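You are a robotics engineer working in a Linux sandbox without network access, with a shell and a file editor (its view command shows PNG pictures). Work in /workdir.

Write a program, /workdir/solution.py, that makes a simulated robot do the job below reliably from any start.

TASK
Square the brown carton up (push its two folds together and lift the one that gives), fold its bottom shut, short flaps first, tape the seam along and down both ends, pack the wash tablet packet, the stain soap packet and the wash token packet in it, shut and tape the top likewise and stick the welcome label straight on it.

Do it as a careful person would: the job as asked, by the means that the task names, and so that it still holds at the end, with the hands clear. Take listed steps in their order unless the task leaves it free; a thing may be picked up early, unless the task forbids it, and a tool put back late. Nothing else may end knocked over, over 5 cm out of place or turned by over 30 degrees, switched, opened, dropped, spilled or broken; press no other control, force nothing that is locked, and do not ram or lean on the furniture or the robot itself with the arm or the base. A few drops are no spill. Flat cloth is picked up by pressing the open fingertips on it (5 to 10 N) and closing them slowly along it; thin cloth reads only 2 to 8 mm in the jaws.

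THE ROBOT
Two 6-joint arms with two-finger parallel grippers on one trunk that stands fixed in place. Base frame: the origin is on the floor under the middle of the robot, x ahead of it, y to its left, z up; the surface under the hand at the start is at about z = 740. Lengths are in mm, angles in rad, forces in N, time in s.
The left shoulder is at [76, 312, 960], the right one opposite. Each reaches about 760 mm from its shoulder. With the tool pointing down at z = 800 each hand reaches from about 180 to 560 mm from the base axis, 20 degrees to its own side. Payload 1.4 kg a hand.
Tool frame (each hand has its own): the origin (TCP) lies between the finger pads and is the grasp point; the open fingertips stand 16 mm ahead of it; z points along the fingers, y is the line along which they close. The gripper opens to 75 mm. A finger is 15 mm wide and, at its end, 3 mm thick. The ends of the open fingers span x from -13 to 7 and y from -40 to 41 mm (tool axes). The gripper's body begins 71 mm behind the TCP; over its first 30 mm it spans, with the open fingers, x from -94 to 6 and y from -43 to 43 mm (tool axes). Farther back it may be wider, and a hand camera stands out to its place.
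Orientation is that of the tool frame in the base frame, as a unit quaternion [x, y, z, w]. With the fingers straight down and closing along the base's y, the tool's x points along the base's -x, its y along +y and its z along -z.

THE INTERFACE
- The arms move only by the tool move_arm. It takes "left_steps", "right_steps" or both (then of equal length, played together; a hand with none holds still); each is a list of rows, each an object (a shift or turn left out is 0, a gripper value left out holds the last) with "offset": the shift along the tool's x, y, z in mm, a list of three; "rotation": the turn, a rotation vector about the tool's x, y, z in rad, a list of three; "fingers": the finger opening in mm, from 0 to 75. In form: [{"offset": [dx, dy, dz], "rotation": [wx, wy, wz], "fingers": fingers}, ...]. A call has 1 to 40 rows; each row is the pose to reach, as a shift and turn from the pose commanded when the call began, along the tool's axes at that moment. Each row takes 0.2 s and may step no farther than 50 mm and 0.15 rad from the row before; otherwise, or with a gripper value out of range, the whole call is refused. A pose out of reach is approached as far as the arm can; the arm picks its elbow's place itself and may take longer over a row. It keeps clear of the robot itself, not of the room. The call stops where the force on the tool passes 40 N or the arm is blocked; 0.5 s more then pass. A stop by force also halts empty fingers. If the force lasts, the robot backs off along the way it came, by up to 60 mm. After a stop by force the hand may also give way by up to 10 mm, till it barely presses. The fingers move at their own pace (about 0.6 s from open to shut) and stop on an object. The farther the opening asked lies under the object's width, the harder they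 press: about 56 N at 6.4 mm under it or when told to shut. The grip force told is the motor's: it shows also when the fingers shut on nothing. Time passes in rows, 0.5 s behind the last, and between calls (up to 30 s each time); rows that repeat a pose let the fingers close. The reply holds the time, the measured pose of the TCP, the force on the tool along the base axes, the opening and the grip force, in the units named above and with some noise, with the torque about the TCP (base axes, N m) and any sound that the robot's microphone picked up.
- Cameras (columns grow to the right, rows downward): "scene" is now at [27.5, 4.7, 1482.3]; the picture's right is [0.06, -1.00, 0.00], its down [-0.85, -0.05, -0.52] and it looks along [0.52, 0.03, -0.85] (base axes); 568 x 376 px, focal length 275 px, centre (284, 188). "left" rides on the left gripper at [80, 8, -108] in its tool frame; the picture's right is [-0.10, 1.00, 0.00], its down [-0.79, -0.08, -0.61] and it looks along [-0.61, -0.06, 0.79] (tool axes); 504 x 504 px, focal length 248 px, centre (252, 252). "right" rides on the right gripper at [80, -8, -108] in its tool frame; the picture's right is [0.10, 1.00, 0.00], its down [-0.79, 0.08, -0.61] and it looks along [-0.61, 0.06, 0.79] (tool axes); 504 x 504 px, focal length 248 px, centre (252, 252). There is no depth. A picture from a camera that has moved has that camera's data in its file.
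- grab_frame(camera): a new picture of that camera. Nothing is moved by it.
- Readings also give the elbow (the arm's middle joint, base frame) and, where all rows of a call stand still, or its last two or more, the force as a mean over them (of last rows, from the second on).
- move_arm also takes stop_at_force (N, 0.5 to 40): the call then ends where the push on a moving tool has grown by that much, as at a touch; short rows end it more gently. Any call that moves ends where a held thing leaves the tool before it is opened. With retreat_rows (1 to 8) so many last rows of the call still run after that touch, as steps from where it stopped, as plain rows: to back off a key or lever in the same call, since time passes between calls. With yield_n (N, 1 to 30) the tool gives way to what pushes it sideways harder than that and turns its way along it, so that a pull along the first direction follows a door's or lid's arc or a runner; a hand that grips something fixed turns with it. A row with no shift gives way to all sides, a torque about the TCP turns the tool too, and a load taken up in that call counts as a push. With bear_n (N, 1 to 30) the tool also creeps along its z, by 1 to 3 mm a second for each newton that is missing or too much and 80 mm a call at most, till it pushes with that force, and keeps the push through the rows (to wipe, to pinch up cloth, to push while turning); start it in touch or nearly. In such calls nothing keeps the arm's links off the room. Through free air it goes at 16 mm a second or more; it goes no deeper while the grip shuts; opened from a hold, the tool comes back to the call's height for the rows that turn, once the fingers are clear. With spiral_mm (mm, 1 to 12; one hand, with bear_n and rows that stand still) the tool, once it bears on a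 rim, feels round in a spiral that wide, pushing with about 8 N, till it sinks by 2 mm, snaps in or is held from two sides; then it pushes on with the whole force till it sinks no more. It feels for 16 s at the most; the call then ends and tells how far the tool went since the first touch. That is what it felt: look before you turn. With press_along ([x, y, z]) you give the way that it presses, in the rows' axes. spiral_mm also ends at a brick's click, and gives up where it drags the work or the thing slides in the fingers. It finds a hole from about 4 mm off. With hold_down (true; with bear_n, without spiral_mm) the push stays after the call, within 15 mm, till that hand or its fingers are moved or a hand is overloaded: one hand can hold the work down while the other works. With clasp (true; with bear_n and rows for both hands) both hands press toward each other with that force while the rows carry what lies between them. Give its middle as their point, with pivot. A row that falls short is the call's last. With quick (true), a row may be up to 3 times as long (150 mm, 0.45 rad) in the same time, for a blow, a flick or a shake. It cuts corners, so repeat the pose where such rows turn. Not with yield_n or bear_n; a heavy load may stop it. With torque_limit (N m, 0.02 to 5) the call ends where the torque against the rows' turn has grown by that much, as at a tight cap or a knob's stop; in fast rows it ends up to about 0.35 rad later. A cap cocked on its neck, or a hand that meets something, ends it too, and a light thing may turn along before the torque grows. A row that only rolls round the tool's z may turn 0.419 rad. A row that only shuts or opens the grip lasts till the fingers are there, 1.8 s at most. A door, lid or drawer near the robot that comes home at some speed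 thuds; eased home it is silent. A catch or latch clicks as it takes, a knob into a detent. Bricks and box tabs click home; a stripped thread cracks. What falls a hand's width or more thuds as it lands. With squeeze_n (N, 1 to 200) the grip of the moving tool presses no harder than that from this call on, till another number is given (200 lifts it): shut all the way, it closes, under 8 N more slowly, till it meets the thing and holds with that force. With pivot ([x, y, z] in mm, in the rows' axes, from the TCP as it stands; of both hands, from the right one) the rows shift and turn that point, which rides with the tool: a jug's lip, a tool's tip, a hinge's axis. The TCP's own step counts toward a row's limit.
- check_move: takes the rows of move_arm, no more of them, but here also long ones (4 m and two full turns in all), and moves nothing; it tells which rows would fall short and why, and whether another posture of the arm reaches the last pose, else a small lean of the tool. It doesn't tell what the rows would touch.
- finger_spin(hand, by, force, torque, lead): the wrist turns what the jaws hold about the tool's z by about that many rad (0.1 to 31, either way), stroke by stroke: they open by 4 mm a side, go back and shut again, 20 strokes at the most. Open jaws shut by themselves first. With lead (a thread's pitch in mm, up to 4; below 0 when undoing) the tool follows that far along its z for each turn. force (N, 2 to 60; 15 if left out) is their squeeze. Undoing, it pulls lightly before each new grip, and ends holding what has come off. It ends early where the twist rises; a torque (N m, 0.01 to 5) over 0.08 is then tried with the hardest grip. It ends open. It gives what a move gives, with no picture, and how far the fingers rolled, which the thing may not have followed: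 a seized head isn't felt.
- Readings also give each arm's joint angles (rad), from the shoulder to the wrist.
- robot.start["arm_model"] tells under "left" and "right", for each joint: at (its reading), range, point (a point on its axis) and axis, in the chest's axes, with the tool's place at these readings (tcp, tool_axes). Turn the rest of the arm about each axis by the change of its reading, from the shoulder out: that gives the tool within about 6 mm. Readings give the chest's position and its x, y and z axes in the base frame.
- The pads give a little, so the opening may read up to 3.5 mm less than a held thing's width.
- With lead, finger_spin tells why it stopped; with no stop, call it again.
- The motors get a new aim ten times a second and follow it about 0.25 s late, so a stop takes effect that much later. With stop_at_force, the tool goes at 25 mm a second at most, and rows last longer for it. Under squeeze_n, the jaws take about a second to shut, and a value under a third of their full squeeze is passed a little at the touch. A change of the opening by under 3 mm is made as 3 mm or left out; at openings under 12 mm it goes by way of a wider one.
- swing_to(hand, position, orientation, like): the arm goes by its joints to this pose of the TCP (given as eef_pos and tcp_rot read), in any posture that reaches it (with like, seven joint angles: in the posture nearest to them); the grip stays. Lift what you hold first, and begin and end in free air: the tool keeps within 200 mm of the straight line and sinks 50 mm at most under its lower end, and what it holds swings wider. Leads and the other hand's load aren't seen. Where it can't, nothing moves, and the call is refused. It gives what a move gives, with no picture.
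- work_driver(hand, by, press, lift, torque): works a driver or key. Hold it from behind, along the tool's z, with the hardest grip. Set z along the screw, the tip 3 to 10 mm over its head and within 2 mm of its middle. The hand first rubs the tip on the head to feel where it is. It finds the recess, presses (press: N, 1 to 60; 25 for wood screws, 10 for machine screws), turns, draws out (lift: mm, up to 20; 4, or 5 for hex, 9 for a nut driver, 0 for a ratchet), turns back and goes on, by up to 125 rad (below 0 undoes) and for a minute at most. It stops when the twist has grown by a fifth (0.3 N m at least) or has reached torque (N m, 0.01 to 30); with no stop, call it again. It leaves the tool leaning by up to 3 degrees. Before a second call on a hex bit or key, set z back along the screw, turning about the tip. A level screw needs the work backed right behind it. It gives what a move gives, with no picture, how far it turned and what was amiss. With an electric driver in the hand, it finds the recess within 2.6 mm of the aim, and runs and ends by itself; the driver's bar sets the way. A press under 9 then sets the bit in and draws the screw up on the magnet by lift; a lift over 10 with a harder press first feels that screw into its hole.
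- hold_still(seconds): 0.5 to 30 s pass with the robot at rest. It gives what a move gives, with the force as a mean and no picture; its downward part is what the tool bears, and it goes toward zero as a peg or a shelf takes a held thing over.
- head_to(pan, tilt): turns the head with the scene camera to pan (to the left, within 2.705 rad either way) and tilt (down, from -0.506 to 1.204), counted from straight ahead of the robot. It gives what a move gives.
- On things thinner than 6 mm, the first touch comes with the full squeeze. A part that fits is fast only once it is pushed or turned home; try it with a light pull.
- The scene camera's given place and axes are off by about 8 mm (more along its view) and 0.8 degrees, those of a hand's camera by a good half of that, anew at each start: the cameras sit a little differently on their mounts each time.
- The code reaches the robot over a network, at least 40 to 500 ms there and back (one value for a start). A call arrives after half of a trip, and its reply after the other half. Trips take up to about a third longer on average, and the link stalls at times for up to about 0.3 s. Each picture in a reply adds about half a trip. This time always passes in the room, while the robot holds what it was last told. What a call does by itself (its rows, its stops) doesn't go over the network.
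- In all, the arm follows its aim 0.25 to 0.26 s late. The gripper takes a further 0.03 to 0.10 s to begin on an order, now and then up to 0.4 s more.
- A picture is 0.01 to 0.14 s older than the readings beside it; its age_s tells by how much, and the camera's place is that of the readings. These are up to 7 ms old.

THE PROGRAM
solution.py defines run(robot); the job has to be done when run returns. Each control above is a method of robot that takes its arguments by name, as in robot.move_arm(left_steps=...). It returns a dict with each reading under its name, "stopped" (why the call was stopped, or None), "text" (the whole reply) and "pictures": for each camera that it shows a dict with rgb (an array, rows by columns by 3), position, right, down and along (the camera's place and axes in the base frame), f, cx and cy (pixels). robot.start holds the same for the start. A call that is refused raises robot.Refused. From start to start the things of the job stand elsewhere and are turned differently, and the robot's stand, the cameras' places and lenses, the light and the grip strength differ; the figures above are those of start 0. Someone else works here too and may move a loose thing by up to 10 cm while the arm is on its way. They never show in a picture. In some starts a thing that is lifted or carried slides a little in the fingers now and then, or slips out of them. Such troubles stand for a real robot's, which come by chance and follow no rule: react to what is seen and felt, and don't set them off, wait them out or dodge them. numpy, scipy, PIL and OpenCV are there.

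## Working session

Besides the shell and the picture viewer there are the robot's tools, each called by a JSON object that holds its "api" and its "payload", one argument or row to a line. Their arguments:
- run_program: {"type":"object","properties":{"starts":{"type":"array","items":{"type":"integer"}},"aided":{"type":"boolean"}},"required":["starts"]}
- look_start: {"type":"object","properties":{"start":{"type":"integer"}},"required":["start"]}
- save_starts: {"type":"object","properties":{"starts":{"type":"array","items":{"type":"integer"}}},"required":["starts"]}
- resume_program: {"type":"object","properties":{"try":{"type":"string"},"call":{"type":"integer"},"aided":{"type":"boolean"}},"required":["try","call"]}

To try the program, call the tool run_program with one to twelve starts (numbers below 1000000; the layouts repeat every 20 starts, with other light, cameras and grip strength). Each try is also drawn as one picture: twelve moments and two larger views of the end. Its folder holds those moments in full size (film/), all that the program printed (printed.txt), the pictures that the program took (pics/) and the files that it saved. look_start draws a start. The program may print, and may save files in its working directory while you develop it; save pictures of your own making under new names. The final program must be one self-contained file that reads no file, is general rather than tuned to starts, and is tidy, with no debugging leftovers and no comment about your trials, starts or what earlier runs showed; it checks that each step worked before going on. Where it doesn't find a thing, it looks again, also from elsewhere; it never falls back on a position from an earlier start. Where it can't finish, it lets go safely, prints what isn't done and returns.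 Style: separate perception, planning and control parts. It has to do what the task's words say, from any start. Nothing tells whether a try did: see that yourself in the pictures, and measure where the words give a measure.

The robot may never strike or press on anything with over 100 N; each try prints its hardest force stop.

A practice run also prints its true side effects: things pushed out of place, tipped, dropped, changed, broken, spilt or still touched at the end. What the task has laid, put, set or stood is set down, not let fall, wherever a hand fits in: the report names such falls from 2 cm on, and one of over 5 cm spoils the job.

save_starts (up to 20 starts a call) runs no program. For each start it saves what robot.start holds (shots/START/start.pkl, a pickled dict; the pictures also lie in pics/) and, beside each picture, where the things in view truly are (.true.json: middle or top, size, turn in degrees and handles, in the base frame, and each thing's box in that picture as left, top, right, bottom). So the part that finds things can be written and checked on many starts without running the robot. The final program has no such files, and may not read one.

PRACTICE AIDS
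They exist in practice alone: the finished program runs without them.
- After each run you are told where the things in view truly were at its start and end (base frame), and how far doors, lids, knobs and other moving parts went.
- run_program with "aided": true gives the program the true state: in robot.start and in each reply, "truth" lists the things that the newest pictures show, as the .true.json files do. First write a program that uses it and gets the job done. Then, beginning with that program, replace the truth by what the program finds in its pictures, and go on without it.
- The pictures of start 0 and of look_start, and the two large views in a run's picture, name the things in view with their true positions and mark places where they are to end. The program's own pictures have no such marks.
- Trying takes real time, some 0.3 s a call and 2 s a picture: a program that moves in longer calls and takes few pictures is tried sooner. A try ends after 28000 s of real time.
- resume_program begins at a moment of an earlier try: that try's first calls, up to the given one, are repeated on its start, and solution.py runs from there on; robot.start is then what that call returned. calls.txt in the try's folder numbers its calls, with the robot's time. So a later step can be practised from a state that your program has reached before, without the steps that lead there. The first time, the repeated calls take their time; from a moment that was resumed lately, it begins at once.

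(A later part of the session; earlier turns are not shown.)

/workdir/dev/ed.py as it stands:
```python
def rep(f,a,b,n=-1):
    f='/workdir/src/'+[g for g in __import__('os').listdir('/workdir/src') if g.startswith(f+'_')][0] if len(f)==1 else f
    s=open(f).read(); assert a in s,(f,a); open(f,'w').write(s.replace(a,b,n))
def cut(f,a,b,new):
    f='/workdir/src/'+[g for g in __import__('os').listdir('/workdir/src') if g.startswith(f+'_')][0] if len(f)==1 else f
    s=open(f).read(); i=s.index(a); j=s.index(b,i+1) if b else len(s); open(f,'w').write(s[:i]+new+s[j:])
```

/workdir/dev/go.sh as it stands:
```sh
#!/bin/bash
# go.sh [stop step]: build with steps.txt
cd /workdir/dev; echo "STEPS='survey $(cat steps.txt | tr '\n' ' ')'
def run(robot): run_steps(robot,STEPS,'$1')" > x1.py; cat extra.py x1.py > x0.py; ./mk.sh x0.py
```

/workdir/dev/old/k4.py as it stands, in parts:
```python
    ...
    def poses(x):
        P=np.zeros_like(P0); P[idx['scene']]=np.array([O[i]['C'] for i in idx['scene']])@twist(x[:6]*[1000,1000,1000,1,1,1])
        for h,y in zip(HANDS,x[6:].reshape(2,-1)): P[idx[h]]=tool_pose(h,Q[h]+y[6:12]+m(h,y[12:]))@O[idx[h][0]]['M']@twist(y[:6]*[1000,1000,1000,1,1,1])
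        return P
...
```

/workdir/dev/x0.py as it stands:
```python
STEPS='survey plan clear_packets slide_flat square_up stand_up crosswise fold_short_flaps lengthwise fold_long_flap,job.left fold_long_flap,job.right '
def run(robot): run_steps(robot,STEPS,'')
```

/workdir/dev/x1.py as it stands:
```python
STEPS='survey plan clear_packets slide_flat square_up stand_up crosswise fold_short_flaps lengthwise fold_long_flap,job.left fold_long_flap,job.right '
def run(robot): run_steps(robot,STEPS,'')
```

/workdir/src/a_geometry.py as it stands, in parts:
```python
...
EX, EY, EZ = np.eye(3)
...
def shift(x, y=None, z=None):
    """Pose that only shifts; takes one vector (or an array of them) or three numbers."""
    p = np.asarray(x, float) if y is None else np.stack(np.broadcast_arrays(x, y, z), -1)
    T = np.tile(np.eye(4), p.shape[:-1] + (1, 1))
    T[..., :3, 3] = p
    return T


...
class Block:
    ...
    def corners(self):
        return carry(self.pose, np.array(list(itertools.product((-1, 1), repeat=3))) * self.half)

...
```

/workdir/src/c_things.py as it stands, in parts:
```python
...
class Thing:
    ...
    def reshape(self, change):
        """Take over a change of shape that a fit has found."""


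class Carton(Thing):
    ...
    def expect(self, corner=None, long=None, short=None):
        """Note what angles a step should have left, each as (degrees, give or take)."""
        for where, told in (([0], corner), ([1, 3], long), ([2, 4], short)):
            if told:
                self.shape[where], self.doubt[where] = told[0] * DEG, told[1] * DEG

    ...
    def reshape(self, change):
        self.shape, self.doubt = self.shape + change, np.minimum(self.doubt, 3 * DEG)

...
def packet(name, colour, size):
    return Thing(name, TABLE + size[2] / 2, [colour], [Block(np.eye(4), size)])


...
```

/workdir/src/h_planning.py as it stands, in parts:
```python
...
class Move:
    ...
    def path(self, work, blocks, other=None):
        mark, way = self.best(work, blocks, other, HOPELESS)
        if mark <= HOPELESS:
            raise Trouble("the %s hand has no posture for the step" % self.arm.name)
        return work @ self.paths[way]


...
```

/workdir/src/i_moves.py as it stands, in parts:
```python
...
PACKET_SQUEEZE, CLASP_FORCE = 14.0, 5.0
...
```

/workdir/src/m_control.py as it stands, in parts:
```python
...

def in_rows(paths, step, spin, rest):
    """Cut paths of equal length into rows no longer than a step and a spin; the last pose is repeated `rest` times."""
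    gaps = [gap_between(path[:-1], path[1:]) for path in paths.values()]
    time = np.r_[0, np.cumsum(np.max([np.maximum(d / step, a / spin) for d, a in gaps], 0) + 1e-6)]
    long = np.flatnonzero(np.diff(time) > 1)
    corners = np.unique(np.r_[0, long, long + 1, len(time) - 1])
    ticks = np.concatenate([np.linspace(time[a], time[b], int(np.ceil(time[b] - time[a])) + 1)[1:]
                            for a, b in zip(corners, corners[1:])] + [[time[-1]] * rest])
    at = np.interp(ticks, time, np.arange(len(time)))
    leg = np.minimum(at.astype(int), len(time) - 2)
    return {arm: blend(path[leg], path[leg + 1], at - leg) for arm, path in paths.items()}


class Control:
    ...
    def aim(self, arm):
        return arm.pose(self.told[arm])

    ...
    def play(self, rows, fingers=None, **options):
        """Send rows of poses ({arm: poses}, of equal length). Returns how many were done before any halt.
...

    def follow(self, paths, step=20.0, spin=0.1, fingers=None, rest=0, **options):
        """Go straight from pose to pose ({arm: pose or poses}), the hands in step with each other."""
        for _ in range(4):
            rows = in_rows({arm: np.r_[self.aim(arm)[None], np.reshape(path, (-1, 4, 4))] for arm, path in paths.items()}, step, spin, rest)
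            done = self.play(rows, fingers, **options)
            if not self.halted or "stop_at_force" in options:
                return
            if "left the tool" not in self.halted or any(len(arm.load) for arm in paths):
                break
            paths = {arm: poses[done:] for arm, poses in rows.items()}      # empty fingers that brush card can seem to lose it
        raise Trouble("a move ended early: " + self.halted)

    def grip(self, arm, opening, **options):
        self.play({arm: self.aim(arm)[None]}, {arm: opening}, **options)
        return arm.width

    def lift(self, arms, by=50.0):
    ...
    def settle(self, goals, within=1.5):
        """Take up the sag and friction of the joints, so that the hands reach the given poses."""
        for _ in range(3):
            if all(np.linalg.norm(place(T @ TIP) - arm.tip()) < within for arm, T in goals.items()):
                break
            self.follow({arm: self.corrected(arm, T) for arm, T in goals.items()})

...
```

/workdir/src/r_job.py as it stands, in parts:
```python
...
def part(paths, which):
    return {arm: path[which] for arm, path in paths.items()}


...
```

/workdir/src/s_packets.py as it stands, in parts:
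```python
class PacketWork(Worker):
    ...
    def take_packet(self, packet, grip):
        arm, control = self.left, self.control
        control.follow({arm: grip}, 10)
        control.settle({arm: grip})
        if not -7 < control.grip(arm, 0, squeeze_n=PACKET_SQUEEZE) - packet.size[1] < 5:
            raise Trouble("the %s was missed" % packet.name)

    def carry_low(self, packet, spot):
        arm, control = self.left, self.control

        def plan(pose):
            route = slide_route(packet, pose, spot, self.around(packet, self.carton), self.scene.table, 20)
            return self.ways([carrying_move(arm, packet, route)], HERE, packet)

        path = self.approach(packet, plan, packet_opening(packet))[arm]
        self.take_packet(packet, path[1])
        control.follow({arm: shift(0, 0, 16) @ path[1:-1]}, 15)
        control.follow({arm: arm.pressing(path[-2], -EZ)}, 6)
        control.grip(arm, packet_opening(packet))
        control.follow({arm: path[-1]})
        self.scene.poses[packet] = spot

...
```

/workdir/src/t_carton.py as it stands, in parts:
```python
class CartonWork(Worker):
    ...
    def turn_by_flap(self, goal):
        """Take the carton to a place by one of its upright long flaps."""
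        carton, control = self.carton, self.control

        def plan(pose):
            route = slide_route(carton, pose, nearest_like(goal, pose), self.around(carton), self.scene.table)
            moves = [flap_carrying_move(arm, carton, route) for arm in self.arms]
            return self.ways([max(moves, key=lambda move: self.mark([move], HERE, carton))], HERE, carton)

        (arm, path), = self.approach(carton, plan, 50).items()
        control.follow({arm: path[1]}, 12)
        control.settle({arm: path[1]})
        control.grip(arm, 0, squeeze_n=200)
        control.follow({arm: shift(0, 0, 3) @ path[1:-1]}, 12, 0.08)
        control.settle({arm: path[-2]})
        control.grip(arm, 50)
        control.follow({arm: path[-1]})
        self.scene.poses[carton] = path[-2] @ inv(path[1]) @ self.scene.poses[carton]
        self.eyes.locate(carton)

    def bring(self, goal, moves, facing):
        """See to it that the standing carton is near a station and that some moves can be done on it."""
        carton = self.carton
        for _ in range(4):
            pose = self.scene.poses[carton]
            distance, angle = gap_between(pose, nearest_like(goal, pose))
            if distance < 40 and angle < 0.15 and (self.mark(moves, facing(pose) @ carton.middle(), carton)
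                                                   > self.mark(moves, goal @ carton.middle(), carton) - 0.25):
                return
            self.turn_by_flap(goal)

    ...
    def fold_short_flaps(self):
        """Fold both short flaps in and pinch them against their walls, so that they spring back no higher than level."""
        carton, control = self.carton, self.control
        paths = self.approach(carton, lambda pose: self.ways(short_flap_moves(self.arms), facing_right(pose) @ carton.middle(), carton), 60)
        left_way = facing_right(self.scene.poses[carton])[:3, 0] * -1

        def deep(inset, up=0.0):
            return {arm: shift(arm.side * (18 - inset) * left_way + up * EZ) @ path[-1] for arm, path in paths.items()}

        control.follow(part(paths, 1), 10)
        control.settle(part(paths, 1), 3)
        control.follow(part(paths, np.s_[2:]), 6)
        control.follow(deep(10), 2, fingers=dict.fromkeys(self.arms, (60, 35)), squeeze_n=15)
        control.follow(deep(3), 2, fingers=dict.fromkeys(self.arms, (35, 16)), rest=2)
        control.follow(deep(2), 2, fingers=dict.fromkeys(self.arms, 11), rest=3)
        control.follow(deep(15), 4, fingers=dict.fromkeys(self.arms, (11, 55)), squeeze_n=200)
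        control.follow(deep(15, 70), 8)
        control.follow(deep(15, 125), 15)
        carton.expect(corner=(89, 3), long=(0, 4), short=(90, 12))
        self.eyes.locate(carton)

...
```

```bash
cd /workdir/dev; cat old/x6*; grep -l "inset" old/* | head; sed -n 1,80p ../src/f_finders.py | head -5; grep -n "^def \|^class " ../src/[def]_*.py
```

```text
def turn_by_flap(A,hand,box,goal,side):
    way=blend(box,goal,np.linspace(0,1,7))
    G=np.array([shift(x,side*76.5,LONG_HINGE+FLAP-12)@turn(EY,t)@DOWN@turn(EZ,r) for x in(0,) for t in np.arange(-60,61,10)*DEG for r in(0,np.pi)])
    P=way[None]@G[:,None]
    i,m,c=choose(hand,P,0.3*(1+G[:,2,2]),hand_balls(hand,30),A.scene.blocks(['carton']),A.balls(OTHER[hand])); log('turn',i,m,c)
    A.travel(hand,shift(0,0,50)@P[i,0],50); A.follow({hand:P[i,0]},12); A.settle({hand:P[i,0]}); A.grip(hand,0)
    A.follow({hand:shift(0,0,3)@P[i]},12,.08); A.settle({hand:P[i,-1]}); A.grip(hand,50); A.follow({hand:shift(0,0,50)@P[i,-1]})
def flap_touch(box,s,a,r,lean,F=0,roll=0):
    a=a*DEG; hand='left' if s>0 else 'right'
    T=box@shift(0,s*76.5,LONG_HINGE)@turn(EX,s*a)@shift(0,s*4.5,r)
    R=moved_to(box@turn(EX,-s*lean*DEG)@DOWN,place(T))@inv(TIP)
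    return pressing(hand,R,-s*F*T[:3,1])
def gun_grip(beta,rev,x=-50): return frame([x,-18,-6],np.array([np.sin(beta*DEG),0,-np.cos(beta*DEG)]),rev*EX)
def gun_blocks(G): return [b.carried(G) for b in GUN_BLOCKS]
def take_gun(A,G,grip):
    T=G@grip; A.scene.things['gun']=gun_blocks(G)
    A.travel('right',shift(0,0,70)@T,60); A.follow({'right':T},12); A.settle({'right':T}); A.grip('right',0,squeeze_n=200)
    del A.scene.things['gun']; A.load['right']=carry_balls(inv(grip),GUN_BALLS)
def put_gun(A,G,grip):
    T=G@grip; A.follow({'right':shift(0,0,12)@T},10); A.settle({'right':shift(0,0,12)@T}); A.follow({'right':shift(0,0,-16)@A.aim['right']},4); A.follow({'right':T},4); A.grip('right',60); A.load['right']=np.zeros((0,4))
    A.follow({'right':shift(0,0,80)@T}); A.scene.things['gun']=gun_blocks(G)
def true_gun(A,expect,pic='scene'):
    if STATE.get('dry'): return expect
    A.picture(pic)
    if 'red tape gun' not in A.robot.truth: A.picture('right')
    g=A.robot.truth['red tape gun']; log('GUN',g['centre'],g['yaw'],g['tilt']); return true_pose(A,'red tape gun')
def flap_push(box,s,a,r,lean,N=0,D=0,half=76.5,hinge=LONG_HINGE,off=4.):
    hand='left' if s>0 else 'right'
    T=box@shift(0,s*half,hinge)@turn(EX,s*a*DEG)@shift(0,s*off,r)
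    R=moved_to(box@turn(EX,-s*lean*DEG)@turn(EY,-10*DEG)@DOWN,place(T))@inv(TIP)
    return pressing(hand,R,-s*N*T[:3,1]-D*T[:3,2])
def fold_one(A,box,s,half=76.5,hinge=LONG_HINGE,out=15):
    hand='left' if s>0 else 'right'; other=OTHER[hand]
    back=lambda gap:moved_to(box@turn(EX,s*50*DEG)@turn(EY,-10*DEG)@DOWN,carry(box,[0,-s*(half+3+gap),hinge-12]))@inv(TIP)
    push=lambda y,z,lean:moved_to(box@turn(EY,-out*DEG)@turn(EX,-s*lean*DEG)@DOWN@turn(EZ,s*np.pi/2),carry(box,[0,s*(half+y),hinge+z]))@inv(TIP)
    A.travel(other,back(28),0); A.travel(hand,push(65,55,5),0); A.follow({hand:push(40,52,5),other:back(3)},10)
    K=[(40,52,5),(-8,52,5),(-27,48,8),(-42,37,14),(-51,20,18),(-53,0,20)]
    log('left',A.trace({hand:[push(*k) for k in K]},{other:back(0)},watch=lambda:true_box(A,None)))
    A.follow({other:back(30),hand:push(-53,4,20)},8)
    A.follow({hand:[push(*k) for k in((-50,25,20),(-32,55,20),(-5,85,20))]},10)
def lane_gun(lane,s,z,phi,y=0):
    """roller middle at (s,y,z) of the lane frame (x travel, origin on the top at its middle)"""
    p=phi*DEG; R=np.eye(4); R[:3,:3]=np.array([[-np.cos(p),0,-np.sin(p)],[-np.sin(p),0,np.cos(p)],[0,1,0]]).T
    return lane@shift(s,y,z)@R@shift(-ROLLER)
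def gun_tool(lane,s,z,phi,grip,Fs=0,Fz=0,y=0):
    T=lane_gun(lane,s,z,phi,y)@grip
    return pressing('right',T,lane[:3,:3]@[Fs,0,Fz],carry(inv(grip),ROLLER))
def show_tape(A,pic=None):
    if pic: A.picture(pic)
    if STATE.get('dry'): return
    for k,v in A.robot.truth.items():
        if 'tape' in k or 'strip' in k: log('   T',k,{a:b for a,b in v.items() if a not in('name','box')})
def roller_at(A,lane,grip): return carry(inv(lane)@A.pose('right')@inv(grip),ROLLER)
def stroke(A,lane,grip,sag,s,z,phi,Fs=0,Fz=0,y=0,step=6):
    P=gun_tool(lane,s,z,phi,grip,Fs,Fz,y); A.follow({'right':tool_pose('right',joints_for('right',P)+sag)},step)
    G=inv(lane)@A.pose('right')@inv(grip); log('roller',carry(G,ROLLER),'phi %.0f'%(np.arctan2(-G[2,0],-G[0,0])/DEG),'cmd',s,z,phi,Fs,Fz); true_box(A,None)
CAM_ALONG={'left':unit([-.61,-.06,.79]),'right':unit([-.61,.06,.79])}
def look_pose(A,hand,target,frm,dist=260,cone=20,below=12,opening=0):
    """tool pose whose camera sees the target from about the direction frm"""
    R,t=orientations(-unit(frm),cone*DEG); a=carry(turn(EY,below*DEG),CAM_ALONG[hand]); a=unit(CAM_ALONG[hand]+np.tan(below*DEG)*np.array([-.79,0,-.61]))
    C=frame(CAMERA_AT[hand],a,EX); P=moved_to(R,np.asarray(target)-dist*R[:,:3,2])@inv(C)
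    i,m,c=choose(hand,P[:,None],t+.3*(1-np.abs(P[:,2,0]*0+1))+.4*np.abs(P[:,2,1]),A.tool_balls(hand,opening),A.scene.blocks(),A.balls(OTHER[hand]),room=50); log('look',m,c)
    return P[i]
def look(A,hand,target,frm,opening=0,**k):
    A.travel(hand,look_pose(A,hand,target,frm,opening=opening,**k),opening); return A.picture(hand)
GUN_WEIGHT=4.7
def gun_strain(q,grip,force):
    """joint offsets for the gun's weight and a force exerted by the roller"""
    T=tool_pose('right',q); axes,pts=joint_axes('right',q); G=T@inv(grip)
    tq=lambda p,f:np.sum(axes*np.cross(p-pts,f),-1)
    return (tq(carry(G,ROLLER),force)+tq(carry(G,[10,0,0]),GUN_WEIGHT*EZ))/JOINT_STIFFNESS
class Stroke:
    def __init__(s,A,lane,grip): s.A,s.lane,s.grip,s.trim=A,lane,grip,np.zeros(6)
    def at(s): return roller_at(s.A,s.lane,s.grip)
    def go(s,p,phi,n=None,F=0,y=0,gain=.6,step=6,follow=True):
        """n: outward normal in (s,z)"""
        A=s.A; p=np.array([p[0],y,p[1]],float); f=np.zeros(3)
        if n is not None:
            n=unit([n[0],0,n[1]]); f=-F*n
            if follow: p=p+n*np.clip((s.at()-p)@n,-10,10)
        q=joints_for('right',lane_gun(s.lane,p[0],p[2],phi,p[1])@s.grip)
        A.follow({'right':tool_pose('right',q+gun_strain(q,s.grip,s.lane[:3,:3]@f)+s.trim)},step)
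        r=s.at()
        if n is not None: p=p+n*((r-p)@n)
        e=joints_for('right',lane_gun(s.lane,p[0],p[2],phi,p[1])@s.grip)-A.joints('right'); s.trim=np.clip(s.trim+gain*e,-.12,.12)
        G=inv(s.lane)@A.pose('right')@inv(s.grip); log('roller',r,'phi %.0f'%(np.arctan2(-G[2,0],-G[0,0])/DEG),'cmd',p,phi,F,'trim',s.trim/DEG); true_box(A,None)
def run(robot):
    A=begin(robot); grip=STATE['grip']; L0=STATE['lane']; lane=shift(3,8,4)@L0
    S=Stroke(A,lane,grip); S.trim=np.array([.1,0,.5,-.9,-.3,-.3])*DEG
    S.go((112,14),40,(0,1),4); S.go((130,5),39,gain=.5)
    for i in range(4):
        S.go((136,-16),38,gain=.7)
        if S.at()[2]<-11: break
    S.go((128,-14),38,(1,0),4,follow=False)
    for z in(-24,-36,-48): S.go((128,z),38,(1,0),4)
    save(A,trim=S.trim)
    for p in(44,50,56,62,68): S.go((128,-48),p,(1,0),4)
    S.go((160,-40),55); S.go((165,10),55); S.go((165,30),55,y=60);  A.picture('scene'); save(A)
    A.follow({'left':shift(0,0,30)@A.pose('left')})
    look(A,'left',carry(lane,[110,0,-20]),[-.6,.8,.4],dist=260,opening=75)
if __name__=='__main__': dry(run,'051*/save_213.pkl',8,(0,22))
old/x2.py
# ======================================================================================================================
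# Perception: finding the things
# ======================================================================================================================

COLOURS = {     # least and greatest brightness, redness and yellowness
../src/d_outlines.py:6:def tone(rgb):
../src/d_outlines.py:12:class View:
../src/d_outlines.py:72:def pierced(blocks, eye, points, until):
../src/d_outlines.py:84:def rim_points(block, eye, spacing):
../src/d_outlines.py:100:class Outline:
../src/d_outlines.py:141:def fit_outline(views, model, spread, start=None, behind=(), rounds=4, tries=400):
../src/e_calibration.py:9:def told_pose(picture):
../src/e_calibration.py:13:def adjusted(arm, errors):
../src/e_calibration.py:20:def features(view):
../src/e_calibration.py:30:def shared_spots(views):
../src/e_calibration.py:43:def calibrate(scene_views, hand_views, postures):
../src/f_finders.py:12:def coloured(view, colours):
../src/f_finders.py:16:def patches(mask, bridge=1):
../src/f_finders.py:24:def filled(view, pixels, mask=None):
../src/f_finders.py:30:def silhouette(view, blocks):
../src/f_finders.py:38:def open_to_view(view, blocks):
../src/f_finders.py:42:def find_table(view):
../src/f_finders.py:50:def inside(table, points):
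../src/f_finders.py:56:def overlaid(view, thing, patch, known, yaw, level):
../src/f_finders.py:81:def rough_poses(view, thing, table, behind=()):
../src/f_finders.py:109:def slid(pose, x):
../src/f_finders.py:114:def refine(views, thing, pose, behind=()):
../src/f_finders.py:126:def find(views, thing, table, behind=(), last=None):
../src/f_finders.py:145:def bottom_first(view, flat):
../src/f_finders.py:154:def level_frame(scene_view, hand_views, poses):grep: old/src: Is a directory
```

```bash
cd /workdir/dev; cat old/x2.py | cut -c1-260; sed -n 100,150p ../src/f_finders.py; cat old/x5.py | tail -30 | cut -c1-240
```

```text
def turn_by_flap(A,hand,box,goal,side):
    way=blend(box,goal,np.linspace(0,1,7))
    G=np.array([shift(x,side*76.5,LONG_HINGE+FLAP-12)@turn(EY,t)@DOWN@turn(EZ,r) for x in(0,) for t in np.arange(-60,61,10)*DEG for r in(0,np.pi)])
    P=way[None]@G[:,None]
    i,m,c=choose(hand,P,0.3*(1+G[:,2,2]),hand_balls(hand,30),A.scene.blocks(['carton']),A.balls(OTHER[hand])); log('turn',i,m,c)
    A.travel(hand,shift(0,0,50)@P[i,0],50); A.follow({hand:P[i,0]},12); A.settle({hand:P[i,0]}); A.grip(hand,0)
    A.follow({hand:shift(0,0,3)@P[i]},12,.08); A.settle({hand:P[i,-1]}); A.grip(hand,50); A.follow({hand:shift(0,0,50)@P[i,-1]})
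def flap_touch(box,s,a,r,lean,F=0,roll=0):
    a=a*DEG; hand='left' if s>0 else 'right'
    T=box@shift(0,s*76.5,LONG_HINGE)@turn(EX,s*a)@shift(0,s*4.5,r)
    R=moved_to(box@turn(EX,-s*lean*DEG)@DOWN,place(T))@inv(TIP)
    return pressing(hand,R,-s*F*T[:3,1])
def run(robot):
    STATE['c0']=69; A=begin(robot); box=facing(upright(true_box(A,expect=flat_pose(378.5,-2.7,866.4,-96.4*DEG))),-np.pi/2)@turn(EZ,np.pi/2); true_scene(A)
    def G(inset,depth): return {h:box@shift(-42,SIDE[h]*(110-inset),SHORT_HINGE-depth)@DOWN@inv(TIP) for h in HANDS}
    A.follow(G(10,-35),10); A.follow(G(18,-35),10,fingers={h:60 for h in HANDS},rest=2); A.settle(G(18,-35))
    A.follow(G(18,15),5); true_box(A,None); A.follow(G(18,28),4); true_box(A,None)
    A.follow(G(10,28),2,fingers={h:(60,35) for h in HANDS},squeeze_n=15); true_box(A,None)
    A.follow(G(3,28),2,fingers={h:(35,16) for h in HANDS},rest=2); true_box(A,None)
    A.follow(G(2,28),2,fingers={h:11 for h in HANDS},rest=3); true_box(A,None); log(A.reply['left_finger_force'],A.reply['right_finger_force']); A.picture('left')
    A.follow(G(15,28),4,fingers={h:(11,55) for h in HANDS},squeeze_n=200); A.follow(G(15,-40),8); 
    box=facing(upright(true_box(A,expect=box@turn(EZ,-np.pi/2))),-np.pi/2)
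    A.scene.things['carton']=carton_blocks(box,upper=(0,88*DEG)); save(A)
    A.travel('left',shift(330,380,1020)@turn(EY,-.5)@DOWN,0)
    turn_by_flap(A,'right',box,flat_pose(400,0,place(box)[2],-np.pi),-1)
    box=facing(upright(true_box(A,expect=flat_pose(400,0,866.4,0))),0); A.scene.things['carton']=carton_blocks(box,upper=(0,88*DEG))
    for h in HANDS: A.travel(h,shift(0,SIDE[h]*25,0)@flap_touch(box,SIDE[h],0,58,35),0)
    save(A,box=box)
    def arc(L,F,r=58,lean=35):
        A.follow({h:[flap_touch(box,SIDE[h],a,r,lean,F) for a in L] for h in HANDS},6); true_box(A,None)
    arc([0],1); arc([10,20,30],2); arc([40,50,60],2); arc([70,80,90],2,55); arc([90],4,55); arc([90],8,55); A.picture('left')
    arc([90,75,60,45,30,15],0); true_box(A); save(A)
if __name__=='__main__':
    STATE['dry']=1; save=lambda A,**k:0
    run(Fake({h:shift(350,SIDE[h]*75,960)@turn(EX,-SIDE[h]*.1)@turn(EY,-.2)@DOWN for h in HANDS}))
            patch[:] = False
            patch[pixels[:, 1], pixels[:, 0]] = True
        patch &= known
        tried = [overlaid(view, thing, patch, known, yaw, (thing.level + top) / 2) for yaw in np.arange(0, thing.period - 1e-3, 7.5 * DEG)]
        scores = np.array([score for score, _ in tried])
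        found += [tried[k] for k in np.flatnonzero((scores >= np.roll(scores, 1)) & (scores > np.roll(scores, -1)))]
    return sorted([f for f in found if inside(table, place(f[1])) > -30], key=lambda f: -f[0])


def slid(pose, x):
    """A pose shifted over the table by x[0], x[1] and turned about the vertical through it by x[2]."""
    return moved_to(turn(EZ, x[2]) @ pose, place(pose) + [x[0], x[1], 0])


def refine(views, thing, pose, behind=()):
    """Fit a thing's outline to the views, from a pose nearby. Returns a mark up to 2, the pose and the change of shape."""
    cameras = [view.pose for view in views]
    x, _, share = fit_outline(views, lambda x: (thing.outline(slid(pose, x), x[3:]), cameras), np.r_[8, 8, 0.12, thing.doubt],
                              None, behind, tries=150)
    right, seen = 0, 1
    for view in views:
        drawn = silhouette(view, thing.outline(slid(pose, x), x[3:])) & open_to_view(view, behind)
        right, seen = right + np.sum(drawn & ~coloured(view, ["table"])), seen + drawn.sum()
    return share + right / seen, slid(pose, x), x[3:]


def find(views, thing, table, behind=(), last=None):
    """Pose, change of shape and mark of a thing, which is sought by its colours and where it was last; None if not seen."""
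    guesses = []
    if last is not None:
        spots = carry(last, thing.balls()[:, :3])
        views = sorted(views, key=lambda view: -view.shows(spots, behind).mean().round(1))
        guesses.append(last)
    rough = rough_poses(views[0], thing, table, behind)
    for overlap, pose in rough[:3]:
        if last is not None:
            pose = pose @ turn(EZ, wrap(yaw_of(pose) - yaw_of(last), thing.period) - yaw_of(pose) + yaw_of(last))
        elif isinstance(thing, Carton):
            pose = bottom_first(views[0], pose)
        if overlap > max(0.3, rough[0][0] - 0.12) and not any(np.less(gap_between(pose, g), (12, 0.15)).all() for g in guesses):
            guesses.append(pose)
    mark, pose, change = max([refine(views, thing, pose, behind) for pose in guesses], key=lambda fit: fit[0], default=(0, 0, 0))
    return (pose, change, mark) if mark > 1.35 else None


def bottom_first(view, flat):
    """The flat carton's pose with x toward the fold that gives: its top layer is slit a short wall's width from the other."""
    def slit_darkness(pose):
        points = carry(pose, [((SHORT - LONG) / 2 + dx, y, 9) for dx in range(-14, 15, 2) for y in (-110, -90, -70, 70, 90, 110)])
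        tones = tone(view.sample(view.rgb, view.project(points)))[:, 0].reshape(-1, 6)
        return (np.median(tones, 0) - tones.min(0)) @ view.shows(points, ROBOT_BLOCKS).reshape(-1, 6).all(0)
def true_gun(A,expect,pic='scene'):
    if STATE.get('dry'): return expect
    A.picture(pic)
    if 'red tape gun' not in A.robot.truth: A.picture('right')
    g=A.robot.truth['red tape gun']; log('GUN',g['centre'],g['yaw'],g['tilt']); return true_pose(A,'red tape gun')
def flap_push(box,s,a,r,lean,N=0,D=0,half=76.5,hinge=LONG_HINGE,off=4.):
    hand='left' if s>0 else 'right'
    T=box@shift(0,s*half,hinge)@turn(EX,s*a*DEG)@shift(0,s*off,r)
    R=moved_to(box@turn(EX,-s*lean*DEG)@turn(EY,-10*DEG)@DOWN,place(T))@inv(TIP)
    return pressing(hand,R,-s*N*T[:3,1]-D*T[:3,2])
def fold_one(A,box,s,half=76.5,hinge=LONG_HINGE,out=15):
    hand='left' if s>0 else 'right'; other=OTHER[hand]
    back=lambda gap:moved_to(box@turn(EX,s*50*DEG)@turn(EY,-10*DEG)@DOWN,carry(box,[0,-s*(half+3+gap),hinge-12]))@inv(TIP)
    push=lambda y,z,lean:moved_to(box@turn(EY,-out*DEG)@turn(EX,-s*lean*DEG)@DOWN@turn(EZ,s*np.pi/2),carry(box,[0,s*(half+y),hinge+z]))@inv(TIP)
    A.travel(other,back(28),0); A.travel(hand,push(65,55,5),0); A.follow({hand:push(40,52,5),other:back(3)},10)
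    K=[(40,52,5),(-8,52,5),(-27,48,8),(-42,37,14),(-51,20,18),(-53,0,20)]
    log('left',A.trace({hand:[push(*k) for k in K]},{other:back(0)},watch=lambda:true_box(A,None)))
    A.follow({other:back(30),hand:push(-53,4,20)},8)
    A.follow({hand:[push(*k) for k in((-50,25,20),(-32,55,20),(-5,85,20))]},10)
def run(robot):
    A=begin(robot); box=STATE['box']; true_scene(A)
    fold_one(A,shift(0,5,0)@box,1); box=facing(upright(true_box(A,expect=box)),0); A.scene.things['carton']=carton_blocks(box,upper=(0,90*DEG))[:2*3]+carton_blocks(box,upper=(0,90*DEG))[6:]
    A.scene.things['carton'][1]=carton_blocks(box,upper=(48*DEG,90*DEG))[1]
    fold_one(A,shift(0,5,0)@box,-1)
    box=facing(upright(true_box(A,expect=box)),0); A.scene.things['carton']=carton_blocks(box,upper=(48*DEG,90*DEG))
    A.travel('left',shift(330,380,1020)@turn(EY,-.5)@DOWN,0); save(A,box=box)
    G0=flat_pose(504,-388,769,-2*DEG); G1=flat_pose(400,-410,769,-95*DEG)
    g=gun_grip(15,-1); take_gun(A,G0,g); A.follow({'right':shift(0,0,50)@G0@g},10); A.travel('right',shift(0,0,50)@G1@g,step=20); put_gun(A,G1,g)
    G1=true_gun(A,G1); g=gun_grip(0,1); take_gun(A,G1,g); A.follow({'right':shift(0,0,100)@G1@g},10); true_gun(A,G1); save(A,grip=g)
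if __name__=='__main__': dry(run,'034*/save_102.pkl',8)
```

```bash
cd /workdir/dev; python3 - <<'E'
from ed import *
rep('m','''    def grip(self, arm, opening, **options):
        self.play({arm: self.aim(arm)[None]}, {arm: opening}, **options)
        return arm.width
''','''    def grip(self, arms, opening, **options):
        self.play({arm: self.aim(arm)[None] for arm in arms}, dict.fromkeys(arms, opening), **options)
''')
rep('m','''        for _ in range(4):
            rows = in_rows({arm: np.r_[self.aim(arm)[None], np.reshape(path, (-1, 4, 4))] for arm, path in paths.items()}, step, spin, rest)''','''        for _ in range(8):
            rows = in_rows({arm: np.r_[self.aim(arm)[None], np.reshape(path, (-1, 4, 4))] for arm, path in paths.items()}, step, spin)''')
rep('m','spin=0.1, fingers=None, rest=0, **options','spin=0.1, fingers=None, **options')
rep('m','''def in_rows(paths, step, spin, rest):
    """Cut paths of equal length into rows no longer than a step and a spin; the last pose is repeated `rest` times."""''','''def in_rows(paths, step, spin):
    """Cut paths of equal length into rows no longer than a step and a spin."""''')
rep('m',"for a, b in zip(corners, corners[1:])] + [[time[-1]] * rest])","for a, b in zip(corners, corners[1:])])")
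rep('m','''            paths = {arm: poses[done:] for arm, poses in rows.items()}      # empty fingers that brush card can seem to lose it
''','''            paths = {arm: poses[done:] for arm, poses in rows.items()}      # empty fingers that brush card can seem to lose it
            fingers = fingers and {arm: np.ravel(opening)[-1] for arm, opening in fingers.items()}
''')
rep('s','''        if not -7 < control.grip(arm, 0, squeeze_n=PACKET_SQUEEZE) - packet.size[1] < 5:''','''        control.grip([arm], 0, squeeze_n=PACKET_SQUEEZE)
        if not -7 < arm.width - packet.size[1] < 5:''')
rep('s','control.grip(arm, packet_opening','control.grip([arm], packet_opening')
rep('t','control.grip(arm, 0, sq','control.grip([arm], 0, sq')
rep('t','control.grip(arm, 50)','control.grip([arm], 50)')
cut('t','        def deep(inset, up=0.0):','        carton.expect(corner=(89, 3), long=(0, 4), short=(90, 12))','''        def deep(inset, up=0.0):
            return {arm: shift(arm.side * (18 - inset) * left_way + up * EZ) @ path[-1] for arm, path in paths.items()}

        control.follow(part(paths, 1), 10)
        control.settle(part(paths, 1), 3)
        control.follow(part(paths, np.s_[2:]), 6)
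        control.follow(deep(10, -6), 2, fingers=dict.fromkeys(self.arms, (60, 40)), squeeze_n=15)
        control.follow(deep(3, -10), 2, fingers=dict.fromkeys(self.arms, (40, 30)))
        for opening in (18, 11, 32):
            control.grip(self.arms, opening)
        control.follow(deep(15), 4, fingers=dict.fromkeys(self.arms, (32, 55)), squeeze_n=200)
        control.follow(deep(15, 70), 8)
        control.follow(deep(15, 125), 15)
''')
E
./go.sh; cat ed.py mk.sh
```

```text
def rep(f,a,b,n=-1):
    f='/workdir/src/'+[g for g in __import__('os').listdir('/workdir/src') if g.startswith(f+'_')][0] if len(f)==1 else f
    s=open(f).read(); assert a in s,(f,a); open(f,'w').write(s.replace(a,b,n))
def cut(f,a,b,new):
    f='/workdir/src/'+[g for g in __import__('os').listdir('/workdir/src') if g.startswith(f+'_')][0] if len(f)==1 else f
    s=open(f).read(); i=s.index(a); j=s.index(b,i+1) if b else len(s); open(f,'w').write(s[:i]+new+s[j:])
#!/bin/bash
cat /workdir/src/[a-y]_*.py /workdir/dev/dbg.py /workdir/dev/$1 > /workdir/solution.py; cd /workdir; python3 -m py_compile solution.py
```

{"api": "resume_program", "payload": {
  "try": "064_start12",
  "call": 145,
  "aided": true
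}}

```text
start 12: the program ran to its end; ended at 412 s after 94 calls; force stops 0; side effects: none; picture: runs/065_start12/film.png
truly, at the start (base frame, mm): brown carton middle [425.0, 180.0, 742.0], turned -101.0 degrees; wash tablet packet middle [461.0, 400.0, 758.0], turned -92.0 degrees; brown carton inside top [381.0, 189.0, 818.0], turned -101.0 degrees; stain soap packet middle [345.0, 424.0, 755.0], turned 143.0 degrees; wash token packet middle [207.0, 299.0, 755.0], turned 116.0 degrees; welcome label middle [547.0, -224.0, 815.0], turned -82.0 degrees; brown carton back bottom flap middle [308.0, 50.0, 751.0], turned to 0.0 degrees (shut 90.0, open 0.0); brown carton left bottom flap middle [348.0, 231.0, 748.0], turned to 0.0 degrees (shut 90.0, open 0.0); brown carton back wall middle [395.0, 33.0, 751.0], turned to 178.0 degrees (shut 90.0, open 0.0); brown carton front bottom flap middle [338.0, 197.0, 742.0], turned to 0.0 degrees (shut 90.0, open 0.0); brown carton left wall middle [432.0, 214.0, 748.0], turned to 2.0 degrees (shut 90.0, open 0.0); brown carton back top flap middle [482.0, 15.0, 751.0], turned to 0.0 degrees (shut 90.0, open 0.0); brown carton left top flap middle [515.0, 197.0, 748.0], turned to 0.0 degrees (shut 90.0, open 0.0); brown carton front top flap middle [512.0, 162.0, 742.0], turned to 0.0 degrees (shut 90.0, open 0.0); leaflet middle [676.0, 176.0, 873.0], turned -105.0 degrees
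truly, at the end (base frame, mm): brown carton middle [346.0, -65.0, 866.0], turned -24.0 degrees; wash tablet packet middle [447.0, 509.0, 758.0], turned -92.0 degrees; brown carton inside top [377.0, 5.0, 911.0], turned -24.0 degrees; stain soap packet middle [345.0, 424.0, 755.0], turned 143.0 degrees; wash token packet middle [247.0, 421.0, 755.0], turned 116.0 degrees; welcome label middle [547.0, -224.0, 815.0], turned -82.0 degrees; brown carton front bottom flap middle [357.0, -39.0, 943.0], turned to 47.2 degrees (shut 90.0, open 0.0); brown carton back wall middle [413.0, 74.0, 866.0], turned to 91.9 degrees (shut 90.0, open 0.0); brown carton back bottom flap middle [402.0, 49.0, 944.0], turned to 44.8 degrees (shut 90.0, open 0.0); brown carton left bottom flap middle [311.0, 33.0, 914.0], turned to 89.1 degrees (shut 90.0, open 0.0); brown carton right bottom flap middle [447.0, -25.0, 914.0], turned to 88.2 degrees (shut 90.0, open 0.0); brown carton back top flap middle [412.0, 73.0, 778.0], turned to 1.5 degrees (shut 90.0, open 0.0); brown carton left wall middle [277.0, 50.0, 866.0], turned to 88.1 degrees (shut 90.0, open 0.0); brown carton right top flap middle [481.0, -41.0, 782.0], turned to 0.0 degrees (shut 90.0, open 0.0); brown carton left top flap middle [278.0, 49.0, 782.0], turned to 1.2 degrees (shut 90.0, open 0.0); brown carton front top flap middle [346.0, -64.0, 778.0], turned to 1.4 degrees (shut 90.0, open 0.0)
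truly, parts that move: brown carton back bottom flap turns from 90 (shut) to 0 (open) degrees: 0 at the start, 0 to 87.9 on the way, 44.8 at the end; brown carton left bottom flap turns from 90 (shut) to 0 (open) degrees: 0 at the start, 0 to 167.6 on the way, 89.1 at the end; brown carton back wall turns from 90 (shut) to 0 (open) degrees: 178 at the start, 84.7 to 178 on the way, 91.9 at the end; brown carton front bottom flap turns from 90 (shut) to 0 (open) degrees: 0 at the start, -0.5 to 90 on the way, 47.2 at the end; brown carton left wall turns from 90 (shut) to 0 (open) degrees: 2 at the start, 2 to 95.3 on the way, 88.1 at the end; brown carton back top flap turns from 90 (shut) to 0 (open) degrees: 0 at the start, -1.1 to 3.4 on the way, 1.5 at the end; brown carton left top flap turns from 90 (shut) to 0 (open) degrees: 0 at the start, 0 to 1.2 on the way, 1.2 at the end; brown carton front top flap turns from 90 (shut) to 0 (open) degrees: 0 at the start, 0 to 4 on the way, 1.4 at the end
```

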